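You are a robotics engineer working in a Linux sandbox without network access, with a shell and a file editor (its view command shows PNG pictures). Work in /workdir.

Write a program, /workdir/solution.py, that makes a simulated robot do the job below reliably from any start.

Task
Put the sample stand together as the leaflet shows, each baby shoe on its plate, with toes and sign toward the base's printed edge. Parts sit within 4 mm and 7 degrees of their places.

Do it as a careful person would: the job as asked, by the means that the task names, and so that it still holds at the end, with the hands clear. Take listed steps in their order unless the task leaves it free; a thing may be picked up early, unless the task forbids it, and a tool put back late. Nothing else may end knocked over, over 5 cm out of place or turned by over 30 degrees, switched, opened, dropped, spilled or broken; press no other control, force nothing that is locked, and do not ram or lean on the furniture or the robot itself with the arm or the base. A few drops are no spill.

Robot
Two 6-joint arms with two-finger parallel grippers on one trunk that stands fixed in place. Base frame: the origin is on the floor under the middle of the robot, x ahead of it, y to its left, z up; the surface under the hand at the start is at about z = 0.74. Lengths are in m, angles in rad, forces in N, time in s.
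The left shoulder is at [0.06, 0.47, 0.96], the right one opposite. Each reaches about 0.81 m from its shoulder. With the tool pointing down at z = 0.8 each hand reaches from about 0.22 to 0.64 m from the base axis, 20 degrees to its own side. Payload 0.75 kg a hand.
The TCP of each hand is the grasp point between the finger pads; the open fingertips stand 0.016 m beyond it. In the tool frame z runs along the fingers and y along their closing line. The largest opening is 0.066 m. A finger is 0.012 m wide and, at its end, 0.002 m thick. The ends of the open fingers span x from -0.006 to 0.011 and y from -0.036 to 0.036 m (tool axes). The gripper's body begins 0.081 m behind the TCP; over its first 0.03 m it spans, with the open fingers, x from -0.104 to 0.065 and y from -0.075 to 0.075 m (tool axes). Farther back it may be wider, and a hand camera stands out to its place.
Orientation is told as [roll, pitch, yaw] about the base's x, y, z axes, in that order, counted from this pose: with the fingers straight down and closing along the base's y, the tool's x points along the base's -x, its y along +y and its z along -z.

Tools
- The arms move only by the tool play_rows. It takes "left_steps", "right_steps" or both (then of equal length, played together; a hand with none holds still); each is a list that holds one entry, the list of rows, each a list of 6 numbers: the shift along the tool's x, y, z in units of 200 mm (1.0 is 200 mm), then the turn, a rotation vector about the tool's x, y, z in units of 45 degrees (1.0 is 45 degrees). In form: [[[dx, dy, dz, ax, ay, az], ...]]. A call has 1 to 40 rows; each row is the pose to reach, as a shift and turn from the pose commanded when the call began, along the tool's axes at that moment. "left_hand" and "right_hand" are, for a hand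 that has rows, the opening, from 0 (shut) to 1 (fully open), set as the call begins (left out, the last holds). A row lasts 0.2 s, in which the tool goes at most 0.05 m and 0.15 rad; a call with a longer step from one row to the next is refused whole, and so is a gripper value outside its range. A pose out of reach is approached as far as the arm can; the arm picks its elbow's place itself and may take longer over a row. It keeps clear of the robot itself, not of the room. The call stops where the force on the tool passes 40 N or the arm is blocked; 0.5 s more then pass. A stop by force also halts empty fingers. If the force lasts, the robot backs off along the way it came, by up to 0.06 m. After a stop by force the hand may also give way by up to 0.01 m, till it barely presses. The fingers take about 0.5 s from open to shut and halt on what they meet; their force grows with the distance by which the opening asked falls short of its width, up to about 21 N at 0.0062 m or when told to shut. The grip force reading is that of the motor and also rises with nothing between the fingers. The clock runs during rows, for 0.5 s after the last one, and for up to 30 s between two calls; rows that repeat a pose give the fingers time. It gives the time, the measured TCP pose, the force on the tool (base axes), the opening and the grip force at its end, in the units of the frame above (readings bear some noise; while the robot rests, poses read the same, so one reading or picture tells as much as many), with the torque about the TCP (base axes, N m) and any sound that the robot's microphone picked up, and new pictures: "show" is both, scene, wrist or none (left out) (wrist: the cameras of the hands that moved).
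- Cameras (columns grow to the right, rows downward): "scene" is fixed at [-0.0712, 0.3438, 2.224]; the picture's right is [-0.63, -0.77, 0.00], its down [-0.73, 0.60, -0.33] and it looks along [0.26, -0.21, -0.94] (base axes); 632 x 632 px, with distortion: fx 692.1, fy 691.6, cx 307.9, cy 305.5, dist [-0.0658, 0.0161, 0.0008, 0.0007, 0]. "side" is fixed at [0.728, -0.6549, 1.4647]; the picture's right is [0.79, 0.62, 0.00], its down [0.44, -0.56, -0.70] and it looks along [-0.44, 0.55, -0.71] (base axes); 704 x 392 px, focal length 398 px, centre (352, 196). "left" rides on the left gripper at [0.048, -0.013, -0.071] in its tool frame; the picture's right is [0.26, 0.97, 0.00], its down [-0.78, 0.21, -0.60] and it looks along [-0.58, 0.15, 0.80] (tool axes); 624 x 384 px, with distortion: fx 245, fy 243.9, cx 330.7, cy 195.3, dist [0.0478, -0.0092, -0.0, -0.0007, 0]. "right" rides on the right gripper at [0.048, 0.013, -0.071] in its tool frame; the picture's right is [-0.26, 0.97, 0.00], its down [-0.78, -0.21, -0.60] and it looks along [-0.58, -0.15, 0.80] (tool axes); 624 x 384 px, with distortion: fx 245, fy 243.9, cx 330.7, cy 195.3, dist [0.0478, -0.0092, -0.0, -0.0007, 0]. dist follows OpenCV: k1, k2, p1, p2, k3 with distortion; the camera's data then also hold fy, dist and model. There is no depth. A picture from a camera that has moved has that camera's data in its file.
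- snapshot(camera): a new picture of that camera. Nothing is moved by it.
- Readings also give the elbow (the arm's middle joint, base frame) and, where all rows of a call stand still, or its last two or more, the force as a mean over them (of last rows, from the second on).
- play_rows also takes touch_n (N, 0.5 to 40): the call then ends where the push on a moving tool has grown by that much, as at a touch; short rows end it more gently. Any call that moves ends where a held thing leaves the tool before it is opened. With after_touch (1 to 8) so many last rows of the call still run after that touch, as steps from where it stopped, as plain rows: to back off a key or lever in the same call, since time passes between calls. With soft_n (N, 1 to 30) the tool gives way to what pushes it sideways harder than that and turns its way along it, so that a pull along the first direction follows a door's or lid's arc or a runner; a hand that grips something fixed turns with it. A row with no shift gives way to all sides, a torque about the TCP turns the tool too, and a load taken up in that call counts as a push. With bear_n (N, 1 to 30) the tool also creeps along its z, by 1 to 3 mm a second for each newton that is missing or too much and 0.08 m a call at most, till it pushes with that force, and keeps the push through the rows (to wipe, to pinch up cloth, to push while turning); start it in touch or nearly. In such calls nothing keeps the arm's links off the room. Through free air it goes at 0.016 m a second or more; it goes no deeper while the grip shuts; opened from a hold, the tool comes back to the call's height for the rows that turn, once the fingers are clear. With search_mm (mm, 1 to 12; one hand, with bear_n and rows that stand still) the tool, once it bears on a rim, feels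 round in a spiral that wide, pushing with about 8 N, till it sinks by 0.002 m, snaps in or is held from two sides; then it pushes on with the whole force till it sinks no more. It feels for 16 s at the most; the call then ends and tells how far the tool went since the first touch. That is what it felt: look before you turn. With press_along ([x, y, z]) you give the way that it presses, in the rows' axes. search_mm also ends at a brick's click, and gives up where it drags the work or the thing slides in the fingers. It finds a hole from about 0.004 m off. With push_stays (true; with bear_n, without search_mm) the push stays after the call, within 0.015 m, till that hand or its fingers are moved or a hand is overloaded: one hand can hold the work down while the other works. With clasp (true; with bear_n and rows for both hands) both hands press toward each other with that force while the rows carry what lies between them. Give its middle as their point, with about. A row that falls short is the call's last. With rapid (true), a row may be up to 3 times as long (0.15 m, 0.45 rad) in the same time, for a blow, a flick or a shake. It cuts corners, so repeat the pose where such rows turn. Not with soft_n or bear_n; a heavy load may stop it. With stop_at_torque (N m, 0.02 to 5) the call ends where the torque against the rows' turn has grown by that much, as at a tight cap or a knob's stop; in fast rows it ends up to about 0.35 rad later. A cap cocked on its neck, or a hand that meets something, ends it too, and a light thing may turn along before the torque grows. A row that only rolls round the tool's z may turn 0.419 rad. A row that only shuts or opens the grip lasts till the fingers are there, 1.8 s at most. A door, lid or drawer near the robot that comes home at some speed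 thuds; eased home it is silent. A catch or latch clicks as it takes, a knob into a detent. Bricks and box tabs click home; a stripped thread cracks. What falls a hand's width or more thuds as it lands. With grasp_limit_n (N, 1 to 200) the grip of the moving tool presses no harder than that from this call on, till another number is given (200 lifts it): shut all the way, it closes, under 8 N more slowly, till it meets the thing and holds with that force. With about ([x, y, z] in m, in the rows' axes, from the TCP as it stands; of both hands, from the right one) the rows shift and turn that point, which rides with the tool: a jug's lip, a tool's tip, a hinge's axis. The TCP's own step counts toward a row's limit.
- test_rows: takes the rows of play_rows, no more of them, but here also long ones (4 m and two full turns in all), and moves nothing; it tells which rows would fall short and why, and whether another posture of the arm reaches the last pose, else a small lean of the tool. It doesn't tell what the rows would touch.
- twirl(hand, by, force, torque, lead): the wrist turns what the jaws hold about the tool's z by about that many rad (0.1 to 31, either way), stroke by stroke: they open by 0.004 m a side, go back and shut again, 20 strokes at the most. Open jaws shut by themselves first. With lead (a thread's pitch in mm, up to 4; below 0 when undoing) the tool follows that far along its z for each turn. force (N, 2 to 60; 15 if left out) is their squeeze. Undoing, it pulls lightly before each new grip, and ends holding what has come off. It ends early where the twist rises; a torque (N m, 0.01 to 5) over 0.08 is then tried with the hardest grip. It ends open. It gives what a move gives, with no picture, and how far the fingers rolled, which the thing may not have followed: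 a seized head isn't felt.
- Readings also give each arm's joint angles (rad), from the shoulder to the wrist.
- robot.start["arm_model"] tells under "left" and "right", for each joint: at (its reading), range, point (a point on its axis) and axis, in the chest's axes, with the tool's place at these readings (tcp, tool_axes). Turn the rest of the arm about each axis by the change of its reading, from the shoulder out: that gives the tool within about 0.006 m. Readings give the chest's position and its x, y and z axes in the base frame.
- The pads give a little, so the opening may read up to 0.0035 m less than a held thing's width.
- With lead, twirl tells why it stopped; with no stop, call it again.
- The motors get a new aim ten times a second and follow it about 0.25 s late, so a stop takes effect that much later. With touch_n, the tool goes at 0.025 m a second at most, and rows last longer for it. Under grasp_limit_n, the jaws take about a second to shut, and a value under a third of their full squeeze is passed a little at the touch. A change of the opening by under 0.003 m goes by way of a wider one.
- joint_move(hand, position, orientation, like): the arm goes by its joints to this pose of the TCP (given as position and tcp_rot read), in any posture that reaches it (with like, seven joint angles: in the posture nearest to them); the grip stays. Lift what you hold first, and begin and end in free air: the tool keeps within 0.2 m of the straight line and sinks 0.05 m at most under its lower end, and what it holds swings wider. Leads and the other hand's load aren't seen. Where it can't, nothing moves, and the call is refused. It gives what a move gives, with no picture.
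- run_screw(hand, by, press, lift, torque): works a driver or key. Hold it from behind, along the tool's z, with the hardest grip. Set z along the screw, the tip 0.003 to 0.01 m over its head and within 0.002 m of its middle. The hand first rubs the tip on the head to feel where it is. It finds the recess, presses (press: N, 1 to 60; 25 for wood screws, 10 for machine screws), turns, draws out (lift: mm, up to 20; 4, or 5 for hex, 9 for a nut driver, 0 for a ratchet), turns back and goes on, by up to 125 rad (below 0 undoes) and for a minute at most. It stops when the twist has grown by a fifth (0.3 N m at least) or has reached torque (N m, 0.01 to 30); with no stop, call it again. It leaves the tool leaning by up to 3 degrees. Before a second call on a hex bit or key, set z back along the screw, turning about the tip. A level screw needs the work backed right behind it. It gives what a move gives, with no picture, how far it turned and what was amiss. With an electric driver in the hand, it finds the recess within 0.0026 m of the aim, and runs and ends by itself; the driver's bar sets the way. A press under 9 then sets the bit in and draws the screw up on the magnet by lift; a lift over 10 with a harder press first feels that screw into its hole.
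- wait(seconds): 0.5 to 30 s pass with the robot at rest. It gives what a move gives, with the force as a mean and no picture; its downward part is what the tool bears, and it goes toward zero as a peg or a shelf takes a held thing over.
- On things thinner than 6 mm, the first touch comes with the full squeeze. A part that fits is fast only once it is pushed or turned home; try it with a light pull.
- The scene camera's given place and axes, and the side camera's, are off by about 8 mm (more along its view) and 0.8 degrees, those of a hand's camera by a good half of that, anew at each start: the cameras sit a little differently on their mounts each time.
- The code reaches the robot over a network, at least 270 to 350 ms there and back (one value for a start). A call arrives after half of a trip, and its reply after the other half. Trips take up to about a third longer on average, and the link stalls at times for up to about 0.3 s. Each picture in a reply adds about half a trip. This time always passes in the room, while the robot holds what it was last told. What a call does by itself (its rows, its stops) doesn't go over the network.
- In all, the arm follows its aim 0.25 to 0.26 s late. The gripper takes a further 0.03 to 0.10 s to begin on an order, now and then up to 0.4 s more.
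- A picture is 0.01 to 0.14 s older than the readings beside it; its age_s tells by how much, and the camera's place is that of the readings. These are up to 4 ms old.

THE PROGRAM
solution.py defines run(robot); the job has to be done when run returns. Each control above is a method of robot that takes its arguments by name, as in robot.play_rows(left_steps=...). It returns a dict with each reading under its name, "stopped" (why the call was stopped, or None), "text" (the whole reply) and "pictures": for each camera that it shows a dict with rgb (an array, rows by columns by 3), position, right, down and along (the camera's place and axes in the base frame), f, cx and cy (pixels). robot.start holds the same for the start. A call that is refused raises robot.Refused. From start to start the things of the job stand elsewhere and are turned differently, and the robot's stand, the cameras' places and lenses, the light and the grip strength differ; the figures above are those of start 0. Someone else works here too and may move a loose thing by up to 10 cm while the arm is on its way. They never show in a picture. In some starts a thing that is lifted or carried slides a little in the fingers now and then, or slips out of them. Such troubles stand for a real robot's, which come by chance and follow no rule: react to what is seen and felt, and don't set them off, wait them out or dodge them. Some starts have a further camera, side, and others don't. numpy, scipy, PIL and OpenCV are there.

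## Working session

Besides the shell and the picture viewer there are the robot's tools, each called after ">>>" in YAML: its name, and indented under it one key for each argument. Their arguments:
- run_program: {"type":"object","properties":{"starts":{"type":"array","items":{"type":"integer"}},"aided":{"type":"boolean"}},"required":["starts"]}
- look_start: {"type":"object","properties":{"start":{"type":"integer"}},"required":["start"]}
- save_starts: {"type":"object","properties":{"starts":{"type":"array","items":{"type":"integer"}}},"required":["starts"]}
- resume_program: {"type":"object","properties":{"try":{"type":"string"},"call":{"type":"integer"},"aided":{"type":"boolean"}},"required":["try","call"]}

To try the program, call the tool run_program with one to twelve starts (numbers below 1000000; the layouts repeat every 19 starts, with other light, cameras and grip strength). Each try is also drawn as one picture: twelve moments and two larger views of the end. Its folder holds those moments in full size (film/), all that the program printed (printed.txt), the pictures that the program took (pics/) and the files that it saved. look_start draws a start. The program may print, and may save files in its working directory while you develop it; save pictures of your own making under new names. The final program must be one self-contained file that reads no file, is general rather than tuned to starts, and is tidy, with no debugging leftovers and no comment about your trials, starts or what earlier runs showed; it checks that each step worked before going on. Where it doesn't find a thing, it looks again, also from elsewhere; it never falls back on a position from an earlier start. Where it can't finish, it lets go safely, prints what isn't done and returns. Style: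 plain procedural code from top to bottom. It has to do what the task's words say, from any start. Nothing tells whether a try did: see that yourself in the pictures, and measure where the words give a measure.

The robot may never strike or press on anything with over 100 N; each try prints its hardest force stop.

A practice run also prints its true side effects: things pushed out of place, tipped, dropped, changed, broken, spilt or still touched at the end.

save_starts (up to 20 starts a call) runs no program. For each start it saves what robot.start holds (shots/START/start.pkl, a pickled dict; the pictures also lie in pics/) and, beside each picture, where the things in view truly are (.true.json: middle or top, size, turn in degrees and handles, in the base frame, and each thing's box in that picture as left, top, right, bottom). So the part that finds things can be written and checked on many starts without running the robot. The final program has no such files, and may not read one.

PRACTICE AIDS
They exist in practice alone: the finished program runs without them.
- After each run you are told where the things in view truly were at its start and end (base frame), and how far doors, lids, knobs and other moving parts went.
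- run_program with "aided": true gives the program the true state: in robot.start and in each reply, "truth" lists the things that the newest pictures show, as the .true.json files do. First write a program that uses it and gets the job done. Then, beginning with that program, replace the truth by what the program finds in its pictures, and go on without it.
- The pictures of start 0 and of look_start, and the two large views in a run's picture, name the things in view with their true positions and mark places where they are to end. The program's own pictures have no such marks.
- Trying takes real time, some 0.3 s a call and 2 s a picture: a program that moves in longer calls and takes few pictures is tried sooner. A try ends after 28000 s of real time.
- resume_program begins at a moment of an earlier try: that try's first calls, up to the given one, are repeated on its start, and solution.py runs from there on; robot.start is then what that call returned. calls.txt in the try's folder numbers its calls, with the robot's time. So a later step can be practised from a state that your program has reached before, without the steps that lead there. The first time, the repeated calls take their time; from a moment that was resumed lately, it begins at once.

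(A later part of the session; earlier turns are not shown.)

>>> run_program:
  starts: [42,43,44,45,46,47,48,49,50,51]
  aided: true

```text
start 42: the program ran to its end; ended at 1361 s after 435 calls; force stops 0; side effects: none; picture: runs/025_start42/film.png
truly, at the start (base frame, m): stand base middle [0.513, 0.208, 0.752], turned 173.0 degrees; short post middle [0.568, 0.692, 0.767], turned -108.0 degrees; shoe plate middle [0.412, 0.732, 0.752], turned 93.0 degrees; yellow baby shoe middle [0.434, -0.069, 0.773], turned -86.0 degrees; medium post middle [0.716, 0.478, 0.787], turned -81.0 degrees; shoe plate middle [0.385, 0.581, 0.752], turned 60.0 degrees; pink baby shoe middle [0.449, -0.211, 0.773], turned -135.0 degrees; long post middle [0.7, 0.577, 0.802], turned -81.0 degrees; shoe plate middle [0.552, 0.435, 0.752], turned -95.0 degrees; light blue baby shoe middle [0.386, 0.035, 0.773], turned -85.0 degrees; sign post middle [0.598, 0.589, 0.831], turned 81.0 degrees; purple sign middle [0.596, -0.082, 0.781], turned -80.0 degrees; shoe strap middle [0.394, 0.035, 0.79], turned to -0.0 degrees (shut 0.0, open 110.0); shoe strap middle [0.441, -0.068, 0.79], turned to -0.0 degrees (shut 0.0, open 110.0); shoe strap middle [0.454, -0.217, 0.79], turned to -0.0 degrees (shut 0.0, open 110.0)
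truly, at the end (base frame, m): stand base middle [0.513, 0.208, 0.752], turned 173.0 degrees; short post middle [0.615, 0.22, 0.773], turned -97.0 degrees; shoe plate middle [0.516, 0.232, 0.829], turned -6.0 degrees; yellow baby shoe middle [0.616, 0.216, 0.839], turned -8.0 degrees; medium post middle [0.516, 0.233, 0.788], turned 173.0 degrees; shoe plate middle [0.616, 0.219, 0.799], turned -7.0 degrees; pink baby shoe middle [0.517, 0.228, 0.869], turned -7.0 degrees; long post middle [0.417, 0.246, 0.803], turned -7.0 degrees; shoe plate middle [0.417, 0.245, 0.859], turned -7.0 degrees; light blue baby shoe middle [0.417, 0.241, 0.899], turned -7.0 degrees; sign post middle [0.502, 0.127, 0.837], turned -7.0 degrees; purple sign middle [0.501, 0.127, 0.951], turned 173.0 degrees; shoe strap middle [0.418, 0.248, 0.916], turned to -0.0 degrees (shut 0.0, open 110.0); shoe strap middle [0.518, 0.235, 0.886], turned to -0.0 degrees (shut 0.0, open 110.0)
truly, parts that move: shoe strap turns from 0 (shut) to 110 (open) degrees: -0 at the start, -0 to -0 on the way, -0 at the end; shoe strap turns from 0 (shut) to 110 (open) degrees: -0 at the start, -0 to -0 on the way, -0 at the end; shoe strap turns from 0 (shut) to 110 (open) degrees: -0 at the start, -0 to -0 on the way, -0 at the end; shoe strap turns from 0 (shut) to 110 (open) degrees: -0 at the start, -0 to -0 on the way, -0 at the end; shoe strap turns from 0 (shut) to 110 (open) degrees: -0 at the start, -0 to -0 on the way, -0 at the end; shoe strap turns from 0 (shut) to 110 (open) degrees: -0 at the start, -0 to -0 on the way, -0 at the end; shoe strap turns from 0 (shut) to 110 (open) degrees: -0 at the start, -0 to -0 on the way, -0 at the end; shoe strap turns from 0 (shut) to 110 (open) degrees: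 -0 at the start, -0 to -0 on the way, -0 at the end
the middle plate isn't seen where it was
the stand is put together

start 43: the program ran to its end; ended at 1200 s after 404 calls; force stops 0; side effects: none; picture: runs/025_start43/film.png
truly, at the start (base frame, m): stand base middle [0.337, 0.136, 0.752], turned -93.0 degrees; short post middle [0.506, 0.298, 0.767], turned -82.0 degrees; shoe plate middle [0.377, 0.597, 0.752], turned 2.0 degrees; yellow baby shoe middle [0.263, -0.165, 0.773], turned -86.0 degrees; medium post middle [0.504, 0.395, 0.787], turned -90.0 degrees; shoe plate middle [0.595, 0.264, 0.752], turned -173.0 degrees; pink baby shoe middle [0.384, -0.337, 0.773], turned -169.0 degrees; long post middle [0.503, 0.495, 0.802], turned -90.0 degrees; shoe plate middle [0.275, 0.397, 0.752], turned -103.0 degrees; light blue baby shoe middle [0.305, -0.069, 0.773], turned -89.0 degrees; sign post middle [0.428, 0.485, 0.831], turned -93.0 degrees; purple sign middle [0.493, -0.123, 0.781], turned -103.0 degrees; shoe strap middle [0.386, -0.344, 0.79], turned to -0.0 degrees (shut 0.0, open 110.0); shoe strap middle [0.271, -0.164, 0.79], turned to -0.0 degrees (shut 0.0, open 110.0); shoe strap middle [0.312, -0.069, 0.79], turned to -0.0 degrees (shut 0.0, open 110.0); sign block middle [0.493, -0.123, 0.749], turned -103.0 degrees
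truly, at the end (base frame, m): stand base middle [0.337, 0.136, 0.752], turned -93.0 degrees; short post middle [0.317, 0.237, 0.773], turned 177.0 degrees; shoe plate middle [0.314, 0.137, 0.829], turned 88.0 degrees; yellow baby shoe middle [0.322, 0.237, 0.839], turned 87.0 degrees; medium post middle [0.313, 0.137, 0.788], turned -92.0 degrees; shoe plate middle [0.318, 0.237, 0.799], turned 87.0 degrees; pink baby shoe middle [0.318, 0.138, 0.869], turned 87.0 degrees; long post middle [0.308, 0.037, 0.803], turned 177.0 degrees; shoe plate middle [0.309, 0.037, 0.859], turned 87.0 degrees; light blue baby shoe middle [0.313, 0.036, 0.899], turned 88.0 degrees; sign post middle [0.42, 0.132, 0.837], turned 88.0 degrees; purple sign middle [0.419, 0.131, 0.951], turned -92.0 degrees; shoe strap middle [0.315, 0.238, 0.856], turned to -0.0 degrees (shut 0.0, open 110.0); post rack middle [0.503, 0.47, 0.75], turned -90.0 degrees
truly, parts that move: shoe strap turns from 0 (shut) to 110 (open) degrees: -0 at the start, -0 to -0 on the way, -0 at the end; shoe strap turns from 0 (shut) to 110 (open) degrees: -0 at the start, -0 to -0 on the way, -0 at the end; shoe strap turns from 0 (shut) to 110 (open) degrees: -0 at the start, -0 to -0 on the way, -0 at the end; shoe strap turns from 0 (shut) to 110 (open) degrees: -0 at the start, -0 to -0 on the way, -0 at the end; shoe strap turns from 0 (shut) to 110 (open) degrees: -0 at the start, -0 to -0 on the way, -0 at the end; shoe strap turns from 0 (shut) to 110 (open) degrees: -0 at the start, -0 to -0 on the way, -0 at the end; shoe strap turns from 0 (shut) to 110 (open) degrees: -0 at the start, -0 to -0 on the way, -0 at the end; shoe strap turns from 0 (shut) to 110 (open) degrees: -0 at the start, -0 to -0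 on the way, -0 at the end
the stand is put together

start 44: the program ran to its end; ended at 1230 s after 422 calls; force stops 0; side effects: none; picture: runs/025_start44/film.png
truly, at the start (base frame, m): stand base middle [0.439, 0.109, 0.752], turned -2.0 degrees; short post middle [0.42, 0.512, 0.767], turned 58.0 degrees; shoe plate middle [0.272, 0.633, 0.752], turned -10.0 degrees; yellow baby shoe middle [0.301, -0.178, 0.773], turned -83.0 degrees; medium post middle [0.649, 0.341, 0.787], turned -59.0 degrees; shoe plate middle [0.269, 0.452, 0.752], turned -98.0 degrees; pink baby shoe middle [0.344, -0.307, 0.773], turned -72.0 degrees; long post middle [0.597, 0.426, 0.802], turned -59.0 degrees; shoe plate middle [0.27, 0.278, 0.752], turned 85.0 degrees; light blue baby shoe middle [0.294, -0.07, 0.773], turned -81.0 degrees; sign post middle [0.505, 0.606, 0.831], turned 101.0 degrees; purple sign middle [0.511, -0.161, 0.781], turned -109.0 degrees; shoe strap middle [0.351, -0.305, 0.79], turned to -0.0 degrees (shut 0.0, open 110.0); shoe strap middle [0.309, -0.177, 0.79], turned to -0.0 degrees (shut 0.0, open 110.0); shoe strap middle [0.302, -0.069, 0.79], turned to -0.0 degrees (shut 0.0, open 110.0); sign block middle [0.511, -0.161, 0.749], turned -109.0 degrees
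truly, at the end (base frame, m): stand base middle [0.439, 0.109, 0.752], turned -2.0 degrees; short post middle [0.339, 0.087, 0.773], turned -2.0 degrees; shoe plate middle [0.338, 0.088, 0.799], turned 178.0 degrees; yellow baby shoe middle [0.339, 0.091, 0.839], turned 177.0 degrees; medium post middle [0.439, 0.084, 0.788], turned -92.0 degrees; shoe plate middle [0.538, 0.082, 0.859], turned 178.0 degrees; pink baby shoe middle [0.44, 0.088, 0.869], turned 178.0 degrees; long post middle [0.539, 0.081, 0.803], turned -92.0 degrees; shoe plate middle [0.439, 0.085, 0.829], turned 178.0 degrees; light blue baby shoe middle [0.538, 0.085, 0.899], turned 177.0 degrees; sign post middle [0.442, 0.191, 0.837], turned 178.0 degrees; purple sign middle [0.442, 0.191, 0.951], turned -2.0 degrees
truly, parts that move: shoe strap turns from 0 (shut) to 110 (open) degrees: -0 at the start, -0 to -0 on the way, -0 at the end; shoe strap turns from 0 (shut) to 110 (open) degrees: -0 at the start, -0 to -0 on the way, -0 at the end; shoe strap turns from 0 (shut) to 110 (open) degrees: -0 at the start, -0 to -0 on the way, -0 at the end; shoe strap turns from 0 (shut) to 110 (open) degrees: -0 at the start, -0 to -0 on the way, -0 at the end; shoe strap turns from 0 (shut) to 110 (open) degrees: -0 at the start, -0 to -0 on the way, -0 at the end; shoe strap turns from 0 (shut) to 110 (open) degrees: -0 at the start, -0 to -0 on the way, -0 at the end; shoe strap turns from 0 (shut) to 110 (open) degrees: -0 at the start, -0 to -0 on the way, -0 at the end; shoe strap turns from 0 (shut) to 110 (open) degrees: -0 at the start, -0 to -0 on the way, -0 at the end
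the stand is put together

start 45: the program ran to its end; ended at 1290 s after 425 calls; force stops 0; side effects: none; picture: runs/025_start45/film.png
truly, at the start (base frame, m): stand base middle [0.53, 0.14, 0.752], turned 97.0 degrees; short post middle [0.451, 0.388, 0.767], turned 42.0 degrees; shoe plate middle [0.359, 0.494, 0.752], turned -57.0 degrees; yellow baby shoe middle [0.345, -0.163, 0.773], turned 85.0 degrees; medium post middle [0.532, 0.352, 0.787], turned -89.0 degrees; shoe plate middle [0.372, 0.671, 0.752], turned -90.0 degrees; pink baby shoe middle [0.416, -0.333, 0.773], turned -94.0 degrees; long post middle [0.529, 0.452, 0.802], turned -89.0 degrees; shoe plate middle [0.329, 0.138, 0.752], turned -180.0 degrees; light blue baby shoe middle [0.311, -0.06, 0.773], turned -92.0 degrees; sign post middle [0.733, 0.409, 0.831], turned -29.0 degrees; purple sign middle [0.572, -0.145, 0.781], turned -74.0 degrees; shoe strap middle [0.424, -0.333, 0.79], turned to -0.0 degrees (shut 0.0, open 110.0); shoe strap middle [0.338, -0.162, 0.79], turned to -0.0 degrees (shut 0.0, open 110.0); shoe strap middle [0.318, -0.06, 0.79], turned to -0.0 degrees (shut 0.0, open 110.0); sign block middle [0.572, -0.145, 0.749], turned -74.0 degrees
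truly, at the end (base frame, m): stand base middle [0.53, 0.14, 0.752], turned 97.0 degrees; short post middle [0.568, 0.044, 0.773], turned -83.0 degrees; shoe plate middle [0.542, 0.242, 0.859], turned -82.0 degrees; yellow baby shoe middle [0.563, 0.043, 0.839], turned -83.0 degrees; medium post middle [0.555, 0.143, 0.788], turned 97.0 degrees; shoe plate middle [0.554, 0.143, 0.829], turned -82.0 degrees; pink baby shoe middle [0.552, 0.143, 0.869], turned -83.0 degrees; long post middle [0.542, 0.242, 0.803], turned 97.0 degrees; shoe plate middle [0.567, 0.043, 0.799], turned -83.0 degrees; light blue baby shoe middle [0.538, 0.241, 0.899], turned -82.0 degrees; sign post middle [0.449, 0.13, 0.837], turned -83.0 degrees; purple sign middle [0.449, 0.13, 0.951], turned 97.0 degrees; shoe strap middle [0.546, 0.242, 0.916], turned to -0.0 degrees (shut 0.0, open 110.0); post rack middle [0.529, 0.427, 0.75], turned -89.0 degrees
truly, parts that move: shoe strap turns from 0 (shut) to 110 (open) degrees: -0 at the start, -0 to -0 on the way, -0 at the end; shoe strap turns from 0 (shut) to 110 (open) degrees: -0 at the start, -0 to -0 on the way, -0 at the end; shoe strap turns from 0 (shut) to 110 (open) degrees: -0 at the start, -0 to -0 on the way, -0 at the end; shoe strap turns from 0 (shut) to 110 (open) degrees: -0 at the start, -0 to -0 on the way, -0 at the end; shoe strap turns from 0 (shut) to 110 (open) degrees: -0 at the start, -0 to -0 on the way, -0 at the end; shoe strap turns from 0 (shut) to 110 (open) degrees: -0 at the start, -0 to -0 on the way, -0 at the end; shoe strap turns from 0 (shut) to 110 (open) degrees: -0 at the start, -0 to -0 on the way, -0 at the end; shoe strap turns from 0 (shut) to 110 (open) degrees: -0 at the start, -0 to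 -0 on the way, -0 at the end
the pink shoe isn't seen where it was
the stand is put together

start 46: the program ran to its end; ended at 1371 s after 459 calls; force stops 0; side effects: none; picture: runs/025_start46/film.png
truly, at the start (base frame, m): stand base middle [0.49, 0.189, 0.752], turned -13.0 degrees; short post middle [0.788, 0.308, 0.767], turned -57.0 degrees; shoe plate middle [0.463, 0.686, 0.752], turned 121.0 degrees; yellow baby shoe middle [0.402, -0.125, 0.773], turned -90.0 degrees; medium post middle [0.595, 0.445, 0.787], turned -90.0 degrees; shoe plate middle [0.459, 0.549, 0.752], turned -112.0 degrees; pink baby shoe middle [0.467, -0.244, 0.773], turned -79.0 degrees; long post middle [0.595, 0.545, 0.802], turned -90.0 degrees; shoe plate middle [0.435, 0.4, 0.752], turned -77.0 degrees; light blue baby shoe middle [0.441, 0.0, 0.773], turned -85.0 degrees; sign post middle [0.763, 0.42, 0.831], turned -6.0 degrees; purple sign middle [0.631, -0.092, 0.781], turned -76.0 degrees; shoe strap middle [0.41, -0.125, 0.79], turned to -0.0 degrees (shut 0.0, open 110.0); shoe strap middle [0.449, 0.001, 0.79], turned to -0.0 degrees (shut 0.0, open 110.0); shoe strap middle [0.475, -0.242, 0.79], turned to -0.0 degrees (shut 0.0, open 110.0)
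truly, at the end (base frame, m): stand base middle [0.49, 0.189, 0.752], turned -13.0 degrees; short post middle [0.388, 0.188, 0.773], turned 167.0 degrees; shoe plate middle [0.582, 0.143, 0.859], turned 167.0 degrees; yellow baby shoe middle [0.39, 0.191, 0.839], turned 167.0 degrees; medium post middle [0.485, 0.165, 0.788], turned 167.0 degrees; shoe plate middle [0.485, 0.165, 0.829], turned 167.0 degrees; pink baby shoe middle [0.486, 0.169, 0.869], turned 168.0 degrees; long post middle [0.582, 0.142, 0.803], turned -103.0 degrees; shoe plate middle [0.387, 0.188, 0.799], turned 166.0 degrees; light blue baby shoe middle [0.583, 0.145, 0.899], turned 167.0 degrees; sign post middle [0.509, 0.269, 0.837], turned -13.0 degrees; purple sign middle [0.51, 0.269, 0.951], turned -12.0 degrees; shoe strap middle [0.388, 0.184, 0.856], turned to -0.0 degrees (shut 0.0, open 110.0)
truly, parts that move: shoe strap turns from 0 (shut) to 110 (open) degrees: -0 at the start, -0 to -0 on the way, -0 at the end; shoe strap turns from 0 (shut) to 110 (open) degrees: -0 at the start, -0 to -0 on the way, -0 at the end; shoe strap turns from 0 (shut) to 110 (open) degrees: -0 at the start, -0 to -0 on the way, -0 at the end; shoe strap turns from 0 (shut) to 110 (open) degrees: -0 at the start, -0 to -0 on the way, -0 at the end; shoe strap turns from 0 (shut) to 110 (open) degrees: -0 at the start, -0 to -0 on the way, -0 at the end; shoe strap turns from 0 (shut) to 110 (open) degrees: -0 at the start, -0 to -0 on the way, -0 at the end; shoe strap turns from 0 (shut) to 110 (open) degrees: -0 at the start, -0 to -0 on the way, -0 at the end; shoe strap turns from 0 (shut) to 110 (open) degrees: -0 at the start, -0 to -0 on the way, -0 at the end
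the stand is put together

start 47: the program ran to its end; ended at 1254 s after 417 calls; force stops 0; side effects: none; picture: runs/025_start47/film.png
truly, at the start (base frame, m): stand base middle [0.462, 0.238, 0.752], turned -94.0 degrees; short post middle [0.464, 0.625, 0.767], turned -83.0 degrees; shoe plate middle [0.383, 0.771, 0.752], turned 121.0 degrees; yellow baby shoe middle [0.389, -0.09, 0.773], turned -102.0 degrees; medium post middle [0.61, 0.504, 0.787], turned -91.0 degrees; shoe plate middle [0.739, 0.57, 0.752], turned -16.0 degrees; pink baby shoe middle [0.478, -0.257, 0.773], turned 136.0 degrees; long post middle [0.611, 0.604, 0.802], turned -91.0 degrees; shoe plate middle [0.424, 0.475, 0.752], turned -82.0 degrees; light blue baby shoe middle [0.383, 0.022, 0.773], turned -84.0 degrees; sign post middle [0.41, 0.558, 0.831], turned -143.0 degrees; purple sign middle [0.55, -0.047, 0.781], turned -116.0 degrees; shoe strap middle [0.397, -0.092, 0.79], turned to -0.0 degrees (shut 0.0, open 110.0); shoe strap middle [0.391, 0.023, 0.79], turned to -0.0 degrees (shut 0.0, open 110.0); shoe strap middle [0.472, -0.262, 0.79], turned to -0.0 degrees (shut 0.0, open 110.0); sign block middle [0.55, -0.047, 0.749], turned -116.0 degrees
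truly, at the end (base frame, m): stand base middle [0.462, 0.238, 0.752], turned -94.0 degrees; short post middle [0.445, 0.339, 0.773], turned -94.0 degrees; shoe plate middle [0.439, 0.24, 0.829], turned 87.0 degrees; yellow baby shoe middle [0.448, 0.338, 0.839], turned 87.0 degrees; medium post middle [0.438, 0.239, 0.788], turned 86.0 degrees; shoe plate middle [0.431, 0.14, 0.859], turned 86.0 degrees; pink baby shoe middle [0.442, 0.241, 0.869], turned 86.0 degrees; long post middle [0.43, 0.14, 0.803], turned 86.0 degrees; shoe plate middle [0.446, 0.339, 0.799], turned 86.0 degrees; light blue baby shoe middle [0.435, 0.14, 0.899], turned 85.0 degrees; sign post middle [0.544, 0.232, 0.837], turned 86.0 degrees; purple sign middle [0.544, 0.233, 0.951], turned -94.0 degrees; shoe strap middle [0.441, 0.339, 0.856], turned to -0.0 degrees (shut 0.0, open 110.0); shoe strap middle [0.435, 0.241, 0.886], turned to -0.0 degrees (shut 0.0, open 110.0)
truly, parts that move: shoe strap turns from 0 (shut) to 110 (open) degrees: -0 at the start, -0 to -0 on the way, -0 at the end; shoe strap turns from 0 (shut) to 110 (open) degrees: -0 at the start, -0 to -0 on the way, -0 at the end; shoe strap turns from 0 (shut) to 110 (open) degrees: -0 at the start, -0 to -0 on the way, -0 at the end; shoe strap turns from 0 (shut) to 110 (open) degrees: -0 at the start, -0 to -0 on the way, -0 at the end; shoe strap turns from 0 (shut) to 110 (open) degrees: -0 at the start, -0 to -0 on the way, -0 at the end; shoe strap turns from 0 (shut) to 110 (open) degrees: -0 at the start, -0 to -0 on the way, -0 at the end; shoe strap turns from 0 (shut) to 110 (open) degrees: -0 at the start, -0 to -0 on the way, -0 at the end; shoe strap turns from 0 (shut) to 110 (open) degrees: -0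 at the start, -0 to -0 on the way, -0 at the end
the stand is put together

start 48: the program ran to its end; ended at 1307 s after 428 calls; force stops 0; side effects: none; picture: runs/025_start48/film.png
truly, at the start (base frame, m): stand base middle [0.35, 0.14, 0.752], turned -108.0 degrees; short post middle [0.53, 0.513, 0.767], turned 157.0 degrees; shoe plate middle [0.386, 0.672, 0.752], turned -127.0 degrees; yellow baby shoe middle [0.316, -0.161, 0.773], turned -72.0 degrees; medium post middle [0.585, 0.28, 0.787], turned -101.0 degrees; shoe plate middle [0.303, 0.512, 0.752], turned 23.0 degrees; pink baby shoe middle [0.374, -0.345, 0.773], turned -177.0 degrees; long post middle [0.603, 0.378, 0.802], turned -101.0 degrees; shoe plate middle [0.309, 0.377, 0.752], turned -100.0 degrees; light blue baby shoe middle [0.554, 0.03, 0.773], turned 9.0 degrees; sign post middle [0.472, 0.351, 0.831], turned 98.0 degrees; purple sign middle [0.52, -0.18, 0.781], turned -84.0 degrees; shoe strap middle [0.323, -0.159, 0.79], turned to -0.0 degrees (shut 0.0, open 110.0); shoe strap middle [0.375, -0.353, 0.79], turned to -0.0 degrees (shut 0.0, open 110.0); sign block middle [0.52, -0.18, 0.749], turned -84.0 degrees; shoe strap middle [0.553, 0.038, 0.79], turned to -0.0 degrees (shut 0.0, open 110.0)
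truly, at the end (base frame, m): stand base middle [0.35, 0.14, 0.752], turned -108.0 degrees; shoe plate middle [0.359, 0.242, 0.799], turned 73.0 degrees; yellow baby shoe middle [0.363, 0.242, 0.839], turned 72.0 degrees; medium post middle [0.326, 0.148, 0.788], turned 162.0 degrees; shoe plate middle [0.327, 0.148, 0.829], turned 73.0 degrees; pink baby shoe middle [0.331, 0.148, 0.869], turned 72.0 degrees; long post middle [0.294, 0.053, 0.803], turned 72.0 degrees; shoe plate middle [0.296, 0.053, 0.859], turned 72.0 degrees; light blue baby shoe middle [0.298, 0.053, 0.899], turned 71.0 degrees; sign post middle [0.427, 0.114, 0.837], turned -108.0 degrees; purple sign middle [0.427, 0.113, 0.951], turned -109.0 degrees; shoe strap middle [0.356, 0.244, 0.856], turned to -0.0 degrees (shut 0.0, open 110.0)
truly, parts that move: shoe strap turns from 0 (shut) to 110 (open) degrees: -0 at the start, -0 to -0 on the way, -0 at the end; shoe strap turns from 0 (shut) to 110 (open) degrees: -0 at the start, -0 to -0 on the way, -0 at the end; shoe strap turns from 0 (shut) to 110 (open) degrees: -0 at the start, -0 to -0 on the way, -0 at the end; shoe strap turns from 0 (shut) to 110 (open) degrees: -0 at the start, -0 to -0 on the way, -0 at the end; shoe strap turns from 0 (shut) to 110 (open) degrees: -0 at the start, -0 to -0 on the way, -0 at the end; shoe strap turns from 0 (shut) to 110 (open) degrees: -0 at the start, -0 to -0 on the way, -0 at the end; shoe strap turns from 0 (shut) to 110 (open) degrees: -0 at the start, -0 to -0 on the way, -0 at the end; shoe strap turns from 0 (shut) to 110 (open) degrees: -0 at the start, -0 to -0 on the way, -0 at the end
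the high plate isn't seen where it was
the stand is put together

start 49: the program ran to its end; ended at 1447 s after 471 calls; force stops 0; side effects: none; picture: runs/025_start49/film.png
truly, at the start (base frame, m): stand base middle [0.491, 0.26, 0.752], turned -96.0 degrees; short post middle [0.51, 0.49, 0.767], turned -30.0 degrees; shoe plate middle [0.386, 0.7, 0.752], turned -163.0 degrees; yellow baby shoe middle [0.365, -0.098, 0.773], turned -78.0 degrees; medium post middle [0.572, 0.536, 0.787], turned -96.0 degrees; shoe plate middle [0.386, 0.5, 0.752], turned -115.0 degrees; pink baby shoe middle [0.455, -0.264, 0.773], turned -121.0 degrees; long post middle [0.584, 0.635, 0.802], turned -96.0 degrees; shoe plate middle [0.699, 0.339, 0.752], turned 4.0 degrees; light blue baby shoe middle [0.394, 0.02, 0.773], turned -91.0 degrees; sign post middle [0.565, 0.466, 0.831], turned -122.0 degrees; purple sign middle [0.546, -0.085, 0.781], turned -67.0 degrees; shoe strap middle [0.373, -0.097, 0.79], turned to -0.0 degrees (shut 0.0, open 110.0); shoe strap middle [0.402, 0.019, 0.79], turned to -0.0 degrees (shut 0.0, open 110.0); shoe strap middle [0.461, -0.268, 0.79], turned to -0.0 degrees (shut 0.0, open 110.0); sign block middle [0.546, -0.085, 0.749], turned -67.0 degrees
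truly, at the end (base frame, m): stand base middle [0.491, 0.26, 0.752], turned -96.0 degrees; short post middle [0.477, 0.361, 0.773], turned 84.0 degrees; shoe plate middle [0.478, 0.361, 0.799], turned 84.0 degrees; yellow baby shoe middle [0.481, 0.361, 0.839], turned 84.0 degrees; medium post middle [0.467, 0.262, 0.788], turned 174.0 degrees; shoe plate middle [0.468, 0.262, 0.829], turned 85.0 degrees; pink baby shoe middle [0.471, 0.262, 0.87], turned 84.0 degrees; long post middle [0.456, 0.162, 0.803], turned 84.0 degrees; shoe plate middle [0.457, 0.162, 0.859], turned 84.0 degrees; light blue baby shoe middle [0.46, 0.162, 0.899], turned 83.0 degrees; sign post middle [0.573, 0.251, 0.837], turned 85.0 degrees; purple sign middle [0.573, 0.252, 0.951], turned -95.0 degrees; shoe strap middle [0.473, 0.362, 0.856], turned to -0.0 degrees (shut 0.0, open 110.0); shoe strap middle [0.463, 0.263, 0.886], turned to -0.0 degrees (shut 0.0, open 110.0); shoe strap middle [0.453, 0.163, 0.916], turned to -0.0 degrees (shut 0.0, open 110.0)
truly, parts that move: shoe strap turns from 0 (shut) to 110 (open) degrees: -0 at the start, -0 to -0 on the way, -0 at the end; shoe strap turns from 0 (shut) to 110 (open) degrees: -0 at the start, -0 to -0 on the way, -0 at the end; shoe strap turns from 0 (shut) to 110 (open) degrees: -0 at the start, -0 to -0 on the way, -0 at the end; shoe strap turns from 0 (shut) to 110 (open) degrees: -0 at the start, -0 to -0 on the way, -0 at the end; shoe strap turns from 0 (shut) to 110 (open) degrees: -0 at the start, -0 to -0 on the way, -0 at the end; shoe strap turns from 0 (shut) to 110 (open) degrees: -0 at the start, -0 to -0 on the way, -0 at the end; shoe strap turns from 0 (shut) to 110 (open) degrees: -0 at the start, -0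 to -0 on the way, -0 at the end; shoe strap turns from 0 (shut) to 110 (open) degrees: -0 at the start, -0 to -0 on the way, -0 at the end
the middle plate isn't seen where it was
the stand is put together

start 50: the program ran to its end; ended at 1310 s after 429 calls; force stops 0; side effects: none; picture: runs/025_start50/film.png
truly, at the start (base frame, m): stand base middle [0.485, 0.173, 0.752], turned -6.0 degrees; short post middle [0.514, 0.373, 0.767], turned 85.0 degrees; shoe plate middle [0.447, 0.696, 0.752], turned -6.0 degrees; yellow baby shoe middle [0.372, -0.123, 0.773], turned -90.0 degrees; medium post middle [0.612, 0.345, 0.787], turned -93.0 degrees; shoe plate middle [0.422, 0.5, 0.752], turned -87.0 degrees; pink baby shoe middle [0.482, -0.271, 0.773], turned 39.0 degrees; long post middle [0.616, 0.445, 0.802], turned -93.0 degrees; shoe plate middle [0.348, 0.353, 0.752], turned -86.0 degrees; light blue baby shoe middle [0.374, -0.017, 0.773], turned -104.0 degrees; sign post middle [0.716, 0.532, 0.831], turned -78.0 degrees; purple sign middle [0.567, -0.07, 0.781], turned -85.0 degrees; shoe strap middle [0.379, -0.123, 0.79], turned to -0.0 degrees (shut 0.0, open 110.0); shoe strap middle [0.477, -0.265, 0.79], turned to -0.0 degrees (shut 0.0, open 110.0); shoe strap middle [0.381, -0.019, 0.79], turned to -0.0 degrees (shut 0.0, open 110.0); sign block middle [0.567, -0.07, 0.749], turned -85.0 degrees
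truly, at the end (base frame, m): stand base middle [0.485, 0.173, 0.752], turned -6.0 degrees; short post middle [0.383, 0.159, 0.773], turned -6.0 degrees; shoe plate middle [0.383, 0.159, 0.799], turned 174.0 degrees; yellow baby shoe middle [0.384, 0.162, 0.839], turned 174.0 degrees; medium post middle [0.482, 0.148, 0.788], turned 174.0 degrees; shoe plate middle [0.482, 0.149, 0.829], turned 174.0 degrees; pink baby shoe middle [0.483, 0.152, 0.869], turned 175.0 degrees; long post middle [0.582, 0.138, 0.803], turned -96.0 degrees; shoe plate middle [0.581, 0.138, 0.859], turned 174.0 degrees; light blue baby shoe middle [0.582, 0.142, 0.899], turned 174.0 degrees; sign post middle [0.494, 0.255, 0.837], turned 174.0 degrees; purple sign middle [0.494, 0.254, 0.951], turned -7.0 degrees
truly, parts that move: shoe strap turns from 0 (shut) to 110 (open) degrees: -0 at the start, -0 to -0 on the way, -0 at the end; shoe strap turns from 0 (shut) to 110 (open) degrees: -0 at the start, -0 to -0 on the way, -0 at the end; shoe strap turns from 0 (shut) to 110 (open) degrees: -0 at the start, -0 to -0 on the way, -0 at the end; shoe strap turns from 0 (shut) to 110 (open) degrees: -0 at the start, -0 to -0 on the way, -0 at the end; shoe strap turns from 0 (shut) to 110 (open) degrees: -0 at the start, -0 to -0 on the way, -0 at the end; shoe strap turns from 0 (shut) to 110 (open) degrees: -0 at the start, -0 to -0 on the way, -0 at the end; shoe strap turns from 0 (shut) to 110 (open) degrees: -0 at the start, -0 to -0 on the way, -0 at the end; shoe strap turns from 0 (shut) to 110 (open) degrees: -0 at the start, -0 to -0 on the way, -0 at the end
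the stand is put together

start 51: the program ran to its end; ended at 1171 s after 396 calls; force stops 0; side effects: none; picture: runs/025_start51/film.png
truly, at the start (base frame, m): stand base middle [0.499, 0.201, 0.752], turned 10.0 degrees; short post middle [0.279, 0.275, 0.767], turned 82.0 degrees; shoe plate middle [0.374, 0.678, 0.752], turned 127.0 degrees; yellow baby shoe middle [0.41, -0.058, 0.773], turned -83.0 degrees; medium post middle [0.624, 0.402, 0.787], turned -55.0 degrees; shoe plate middle [0.313, 0.518, 0.752], turned -95.0 degrees; pink baby shoe middle [0.486, -0.253, 0.773], turned 177.0 degrees; long post middle [0.567, 0.484, 0.802], turned -55.0 degrees; shoe plate middle [0.401, 0.423, 0.752], turned -97.0 degrees; light blue baby shoe middle [0.409, 0.028, 0.773], turned -89.0 degrees; sign post middle [0.526, 0.643, 0.831], turned -24.0 degrees; purple sign middle [0.541, -0.02, 0.781], turned -116.0 degrees; shoe strap middle [0.416, 0.028, 0.79], turned to -0.0 degrees (shut 0.0, open 110.0); shoe strap middle [0.417, -0.057, 0.79], turned to -0.0 degrees (shut 0.0, open 110.0); shoe strap middle [0.485, -0.261, 0.79], turned to -0.0 degrees (shut 0.0, open 110.0); sign block middle [0.541, -0.02, 0.749], turned -116.0 degrees
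truly, at the end (base frame, m): stand base middle [0.499, 0.201, 0.752], turned 10.0 degrees; short post middle [0.405, 0.159, 0.773], turned 100.0 degrees; shoe plate middle [0.405, 0.16, 0.799], turned -170.0 degrees; yellow baby shoe middle [0.404, 0.163, 0.839], turned -170.0 degrees; medium post middle [0.504, 0.176, 0.788], turned -80.0 degrees; shoe plate middle [0.503, 0.177, 0.829], turned -169.0 degrees; pink baby shoe middle [0.502, 0.18, 0.869], turned -170.0 degrees; long post middle [0.602, 0.193, 0.803], turned -80.0 degrees; shoe plate middle [0.602, 0.194, 0.859], turned -170.0 degrees; light blue baby shoe middle [0.601, 0.197, 0.899], turned -170.0 degrees; sign post middle [0.486, 0.282, 0.837], turned 10.0 degrees; purple sign middle [0.485, 0.282, 0.951], turned 10.0 degrees
truly, parts that move: shoe strap turns from 0 (shut) to 110 (open) degrees: -0 at the start, -0 to -0 on the way, -0 at the end; shoe strap turns from 0 (shut) to 110 (open) degrees: -0 at the start, -0 to -0 on the way, -0 at the end; shoe strap turns from 0 (shut) to 110 (open) degrees: -0 at the start, -0 to -0 on the way, -0 at the end; shoe strap turns from 0 (shut) to 110 (open) degrees: -0 at the start, -0 to -0 on the way, -0 at the end; shoe strap turns from 0 (shut) to 110 (open) degrees: -0 at the start, -0 to -0 on the way, -0 at the end; shoe strap turns from 0 (shut) to 110 (open) degrees: -0 at the start, -0 to -0 on the way, -0 at the end; shoe strap turns from 0 (shut) to 110 (open) degrees: -0 at the start, -0 to -0 on the way, -0 at the end; shoe strap turns from 0 (shut) to 110 (open) degrees: -0 at the start, -0 to -0 on the way, -0 at the end
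the stand is put together
```

```bash
cd /workdir; python3 sm.py 25
```

```text
===== 42 real 1637 cpu 172 MB 480
#36  found 
#104 put left hand long post [393.3 478.8 740. ]
152    found True 0.64 (0,-1,0)y-0t0
207 !! the middle plate isn't seen where it was
209    found True 0.58 (3,0,1)y0t0
 #235 hold MOVED[ 4.8 0.1 0.1 -0.1 2.8 1.2] w51.6 | middle T53/1,T61/1 (1,1,-0)y-0t6 | base T86/0,- (6,-0,-0)y-0t0
#314 put right hand pink shoe [401.7  44.5 740. ]
#353 put right hand yellow shoe [420.7 -47.5 740. ]
#390 pass_over right hand sign [332.5  43.2 932.3] grip (-40,0,52)p20s
434 !! the stand is put together
  rounds {'sign post': 5, 'middle plate': 10}
  end:  yellow (-1,0,0)y-1t0; pink b (-2,0,0)y0t0; light  (-1,-1,1)y0t0; purple (2,-0,1)y0t0;
===== 43 real 1442 cpu 152 MB 341
#35  found 
#290 put right hand yellow shoe [ 339.9 -111.7  740. ]
#329 put right hand pink shoe [ 297.1 -131.7  740. ]
403 !! the stand is put together
  rounds {}
  end:  shoe p (0,2,0)y0t0; yellow (-0,0,0)y0t0; pink b (-1,1,0)y0t0; light  (1,2,1)y1t0; purple (1,0,1)y1t0;
===== 44 real 1502 cpu 155 MB 348
#36  found 
#230 put left hand high plate [336.9 483.4 740. ]
#299 put right hand pink shoe [ 348.  -232.1  740. ]
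#337 put right hand blue shoe [ 362.8 -135.4  740. ]
#379 pass_over right hand sign [377.2  59.3 932.2] grip (-20,0,52)p40s
421 !! the stand is put together
  rounds {}
  end:  yellow (1,-1,0)y-1t0; pink b (2,-0,0)y0t0; light  (-0,-0,1)y-1t0; purple (0,0,1)y0t0;
===== 45 real 1553 cpu 165 MB 319
#35  found 
 #110 hold MOVED[-0.1 0.4 0.1 2.6 0.1 -7.3] w14.7 | long p T64/1 (-2,2,-2)y1t0 | base - (-1,1,-0)y1t0
292 !! the pink shoe isn't seen where it was
294    found True 0.64 (2,-1,1)y0t0
#301 put right hand yellow shoe [356.5 -35.3 740. ]
#342 put right hand pink shoe [316.7 -28.8 740. ]
#380 pass_over right hand sign [332.5  43.2 932.3] grip (-20,0,52)p0s0
424 !! the stand is put together
  rounds {'low plate': 5}
  end:  yellow (-0,-0,0)y0t0; pink b (0,-2,0)y0t0; light  (-1,0,1)y1t0; purple (-0,-0,1)y0t0;
===== 46 real 1636 cpu 176 MB 522
#35  found 
#118 put left hand short post [540.3 345.  740. ]
 #124 conf MOVED[ 0.1 0.4 -19.6 15.7 -4.3 -2.7] w35.9 | short T58/20 (5,-15,-2)y9t0
 #125 conf MOVED[ 0.1 1.2 -9.4 -16. -0.5 0.1] w35.9 | short T68/16 (1,-1,-2)y-1t0
188    found True 0.53 (0,-1,1)y-0t0
#259 put left hand high plate [470.1 460.4 740. ]
#332 put right hand yellow shoe [409.6   5.8 740. ]
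#369 put right hand pink shoe [409.6   5.8 740. ]
#415 pass_over right hand sign [377.2  59.3 932.2] grip (-20,0,52)p40s
458 !! the stand is put together
  rounds {'medium post': 6, 'middle plate': 5}
  end:  yellow (2,-0,0)y0t0; pink b (1,0,0)y1t0; light  (1,-1,1)y0t0; purple (1,0,1)y1t0;
===== 47 real 1512 cpu 154 MB 406
#37  found 
#235 put left hand high plate [411.6 515.2 740. ]
#333 put right hand pink shoe [384.2  -8.3 740. ]
#373 pass_over right hand sign [420.9  40.1 946.5] grip (-20,0,52)p40s
416 !! the stand is put together
  rounds {}
  end:  yellow (1,-0,0)y1t0; pink b (-2,0,0)y0t0; light  (-0,0,1)y-1t0; purple (-1,0,1)y0t0;
===== 48 real 1580 cpu 157 MB 323
#35  found 
 #82 hold MOVED[-0.6 2.4 0.3 2. 0.3 -6.2] w14.9 | medium T77/1,T66/8 (1,-1,-3)y-0t8 | base T64/2,T82/1 (2,-3,-0)y-1t0
230 !! the high plate isn't seen where it was
232    found True 0.58 (3,-1,1)y-1t0
#298 put right hand yellow shoe [ 336. -107.  740.]
#341 put right hand pink shoe [ 336. -107.  740.]
427 !! the stand is put together
  rounds {'sign post': 5}
  end:  yellow (-1,1,0)y0t0; pink b (-2,-0,0)y0t0; light  (-1,-2,1)y-1t0; purple (2,-0,1)y-1t0;
===== 49 real 1712 cpu 170 MB 375
#46  found 
207 !! the middle plate isn't seen where it was
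209    found True 0.61 (1,1,1)y-0t0
 #219 hold MOVED[-1.7 1.9 2. -0.8 4.8 -0.7] w51.4 | middle T78/15 (0,0,1)y-1t1 | base T81/0 (-6,-2,-0)y-0t0
#251 pass_over left hand high plate [468.3  54.  930.4] grip (0,-46,18
#262 pass_over right hand high plate [308.6  14.1 931.8] grip (0,-12,1
#347 put right hand yellow shoe [368.1  -8.5 740. ]
#392 put right hand pink shoe [364.3  -3.5 740. ]
470 !! the stand is put together
  rounds {}
  end:  yellow (1,-0,0)y0t0; pink b (0,0,2)y0t1; light  (1,-0,1)y-1t0; purple (-1,0,1)y1t0;
===== 50 real 1570 cpu 161 MB 324
#36  found 
 #112 hold MOVED[-0.5 1.6 0.4 -3.5 -0.9 9.1] w15.1 | long p T86/0,T58/14 (0,0,8)y0t1 | base T75/2,T88/0 (-5,3,-0)y0t0
 #114 hold MOVED[ 0.2 -2.1 -0.2 2.9 0.6 -7.7] w15.1 | long p T81/9,T76/5 (1,-0,1)y-0t6 | base T68/1,T86/1 (-5,3,-0)y0t0
 #169 hold MOVED[-7.1 0.3 0.3 -0.1 9.1 -3.5] w50.6 | low pl T72/11 (0,-1,1)y-1t7 | base T86/0 (-5,3,-0)y0t0
#228 put left hand high plate [372.5 460.7 740. ]
#303 put right hand yellow shoe [370.8 -13.8 740. ]
#344 put right hand pink shoe [376.4   8.3 740. ]
#385 pass_over right hand sign [377.2  59.3 932.2] grip (-20,0,52)p50s
428 !! the stand is put together
  rounds {'short post': 7}
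  end:  yellow (1,-1,0)y0t0; pink b (0,-1,0)y1t0; light  (-0,-0,1)y0t0; purple (0,-1,1)y-1t0;
===== 51 real 1403 cpu 148 MB 317
#35  found 
#307 put right hand pink shoe [379.8   1.2 740. ]
#349 pass_over right hand sign [377.2  59.3 932.2] grip (-20,0,52)p50s
395 !! the stand is put together
  rounds {'low plate': 5, 'middle plate': 5}
  end:  yellow (-0,-0,0)y0t0; pink b (-1,-1,0)y0t0; light  (-0,-1,1)y0t0; purple (0,0,1)y0t0;
```

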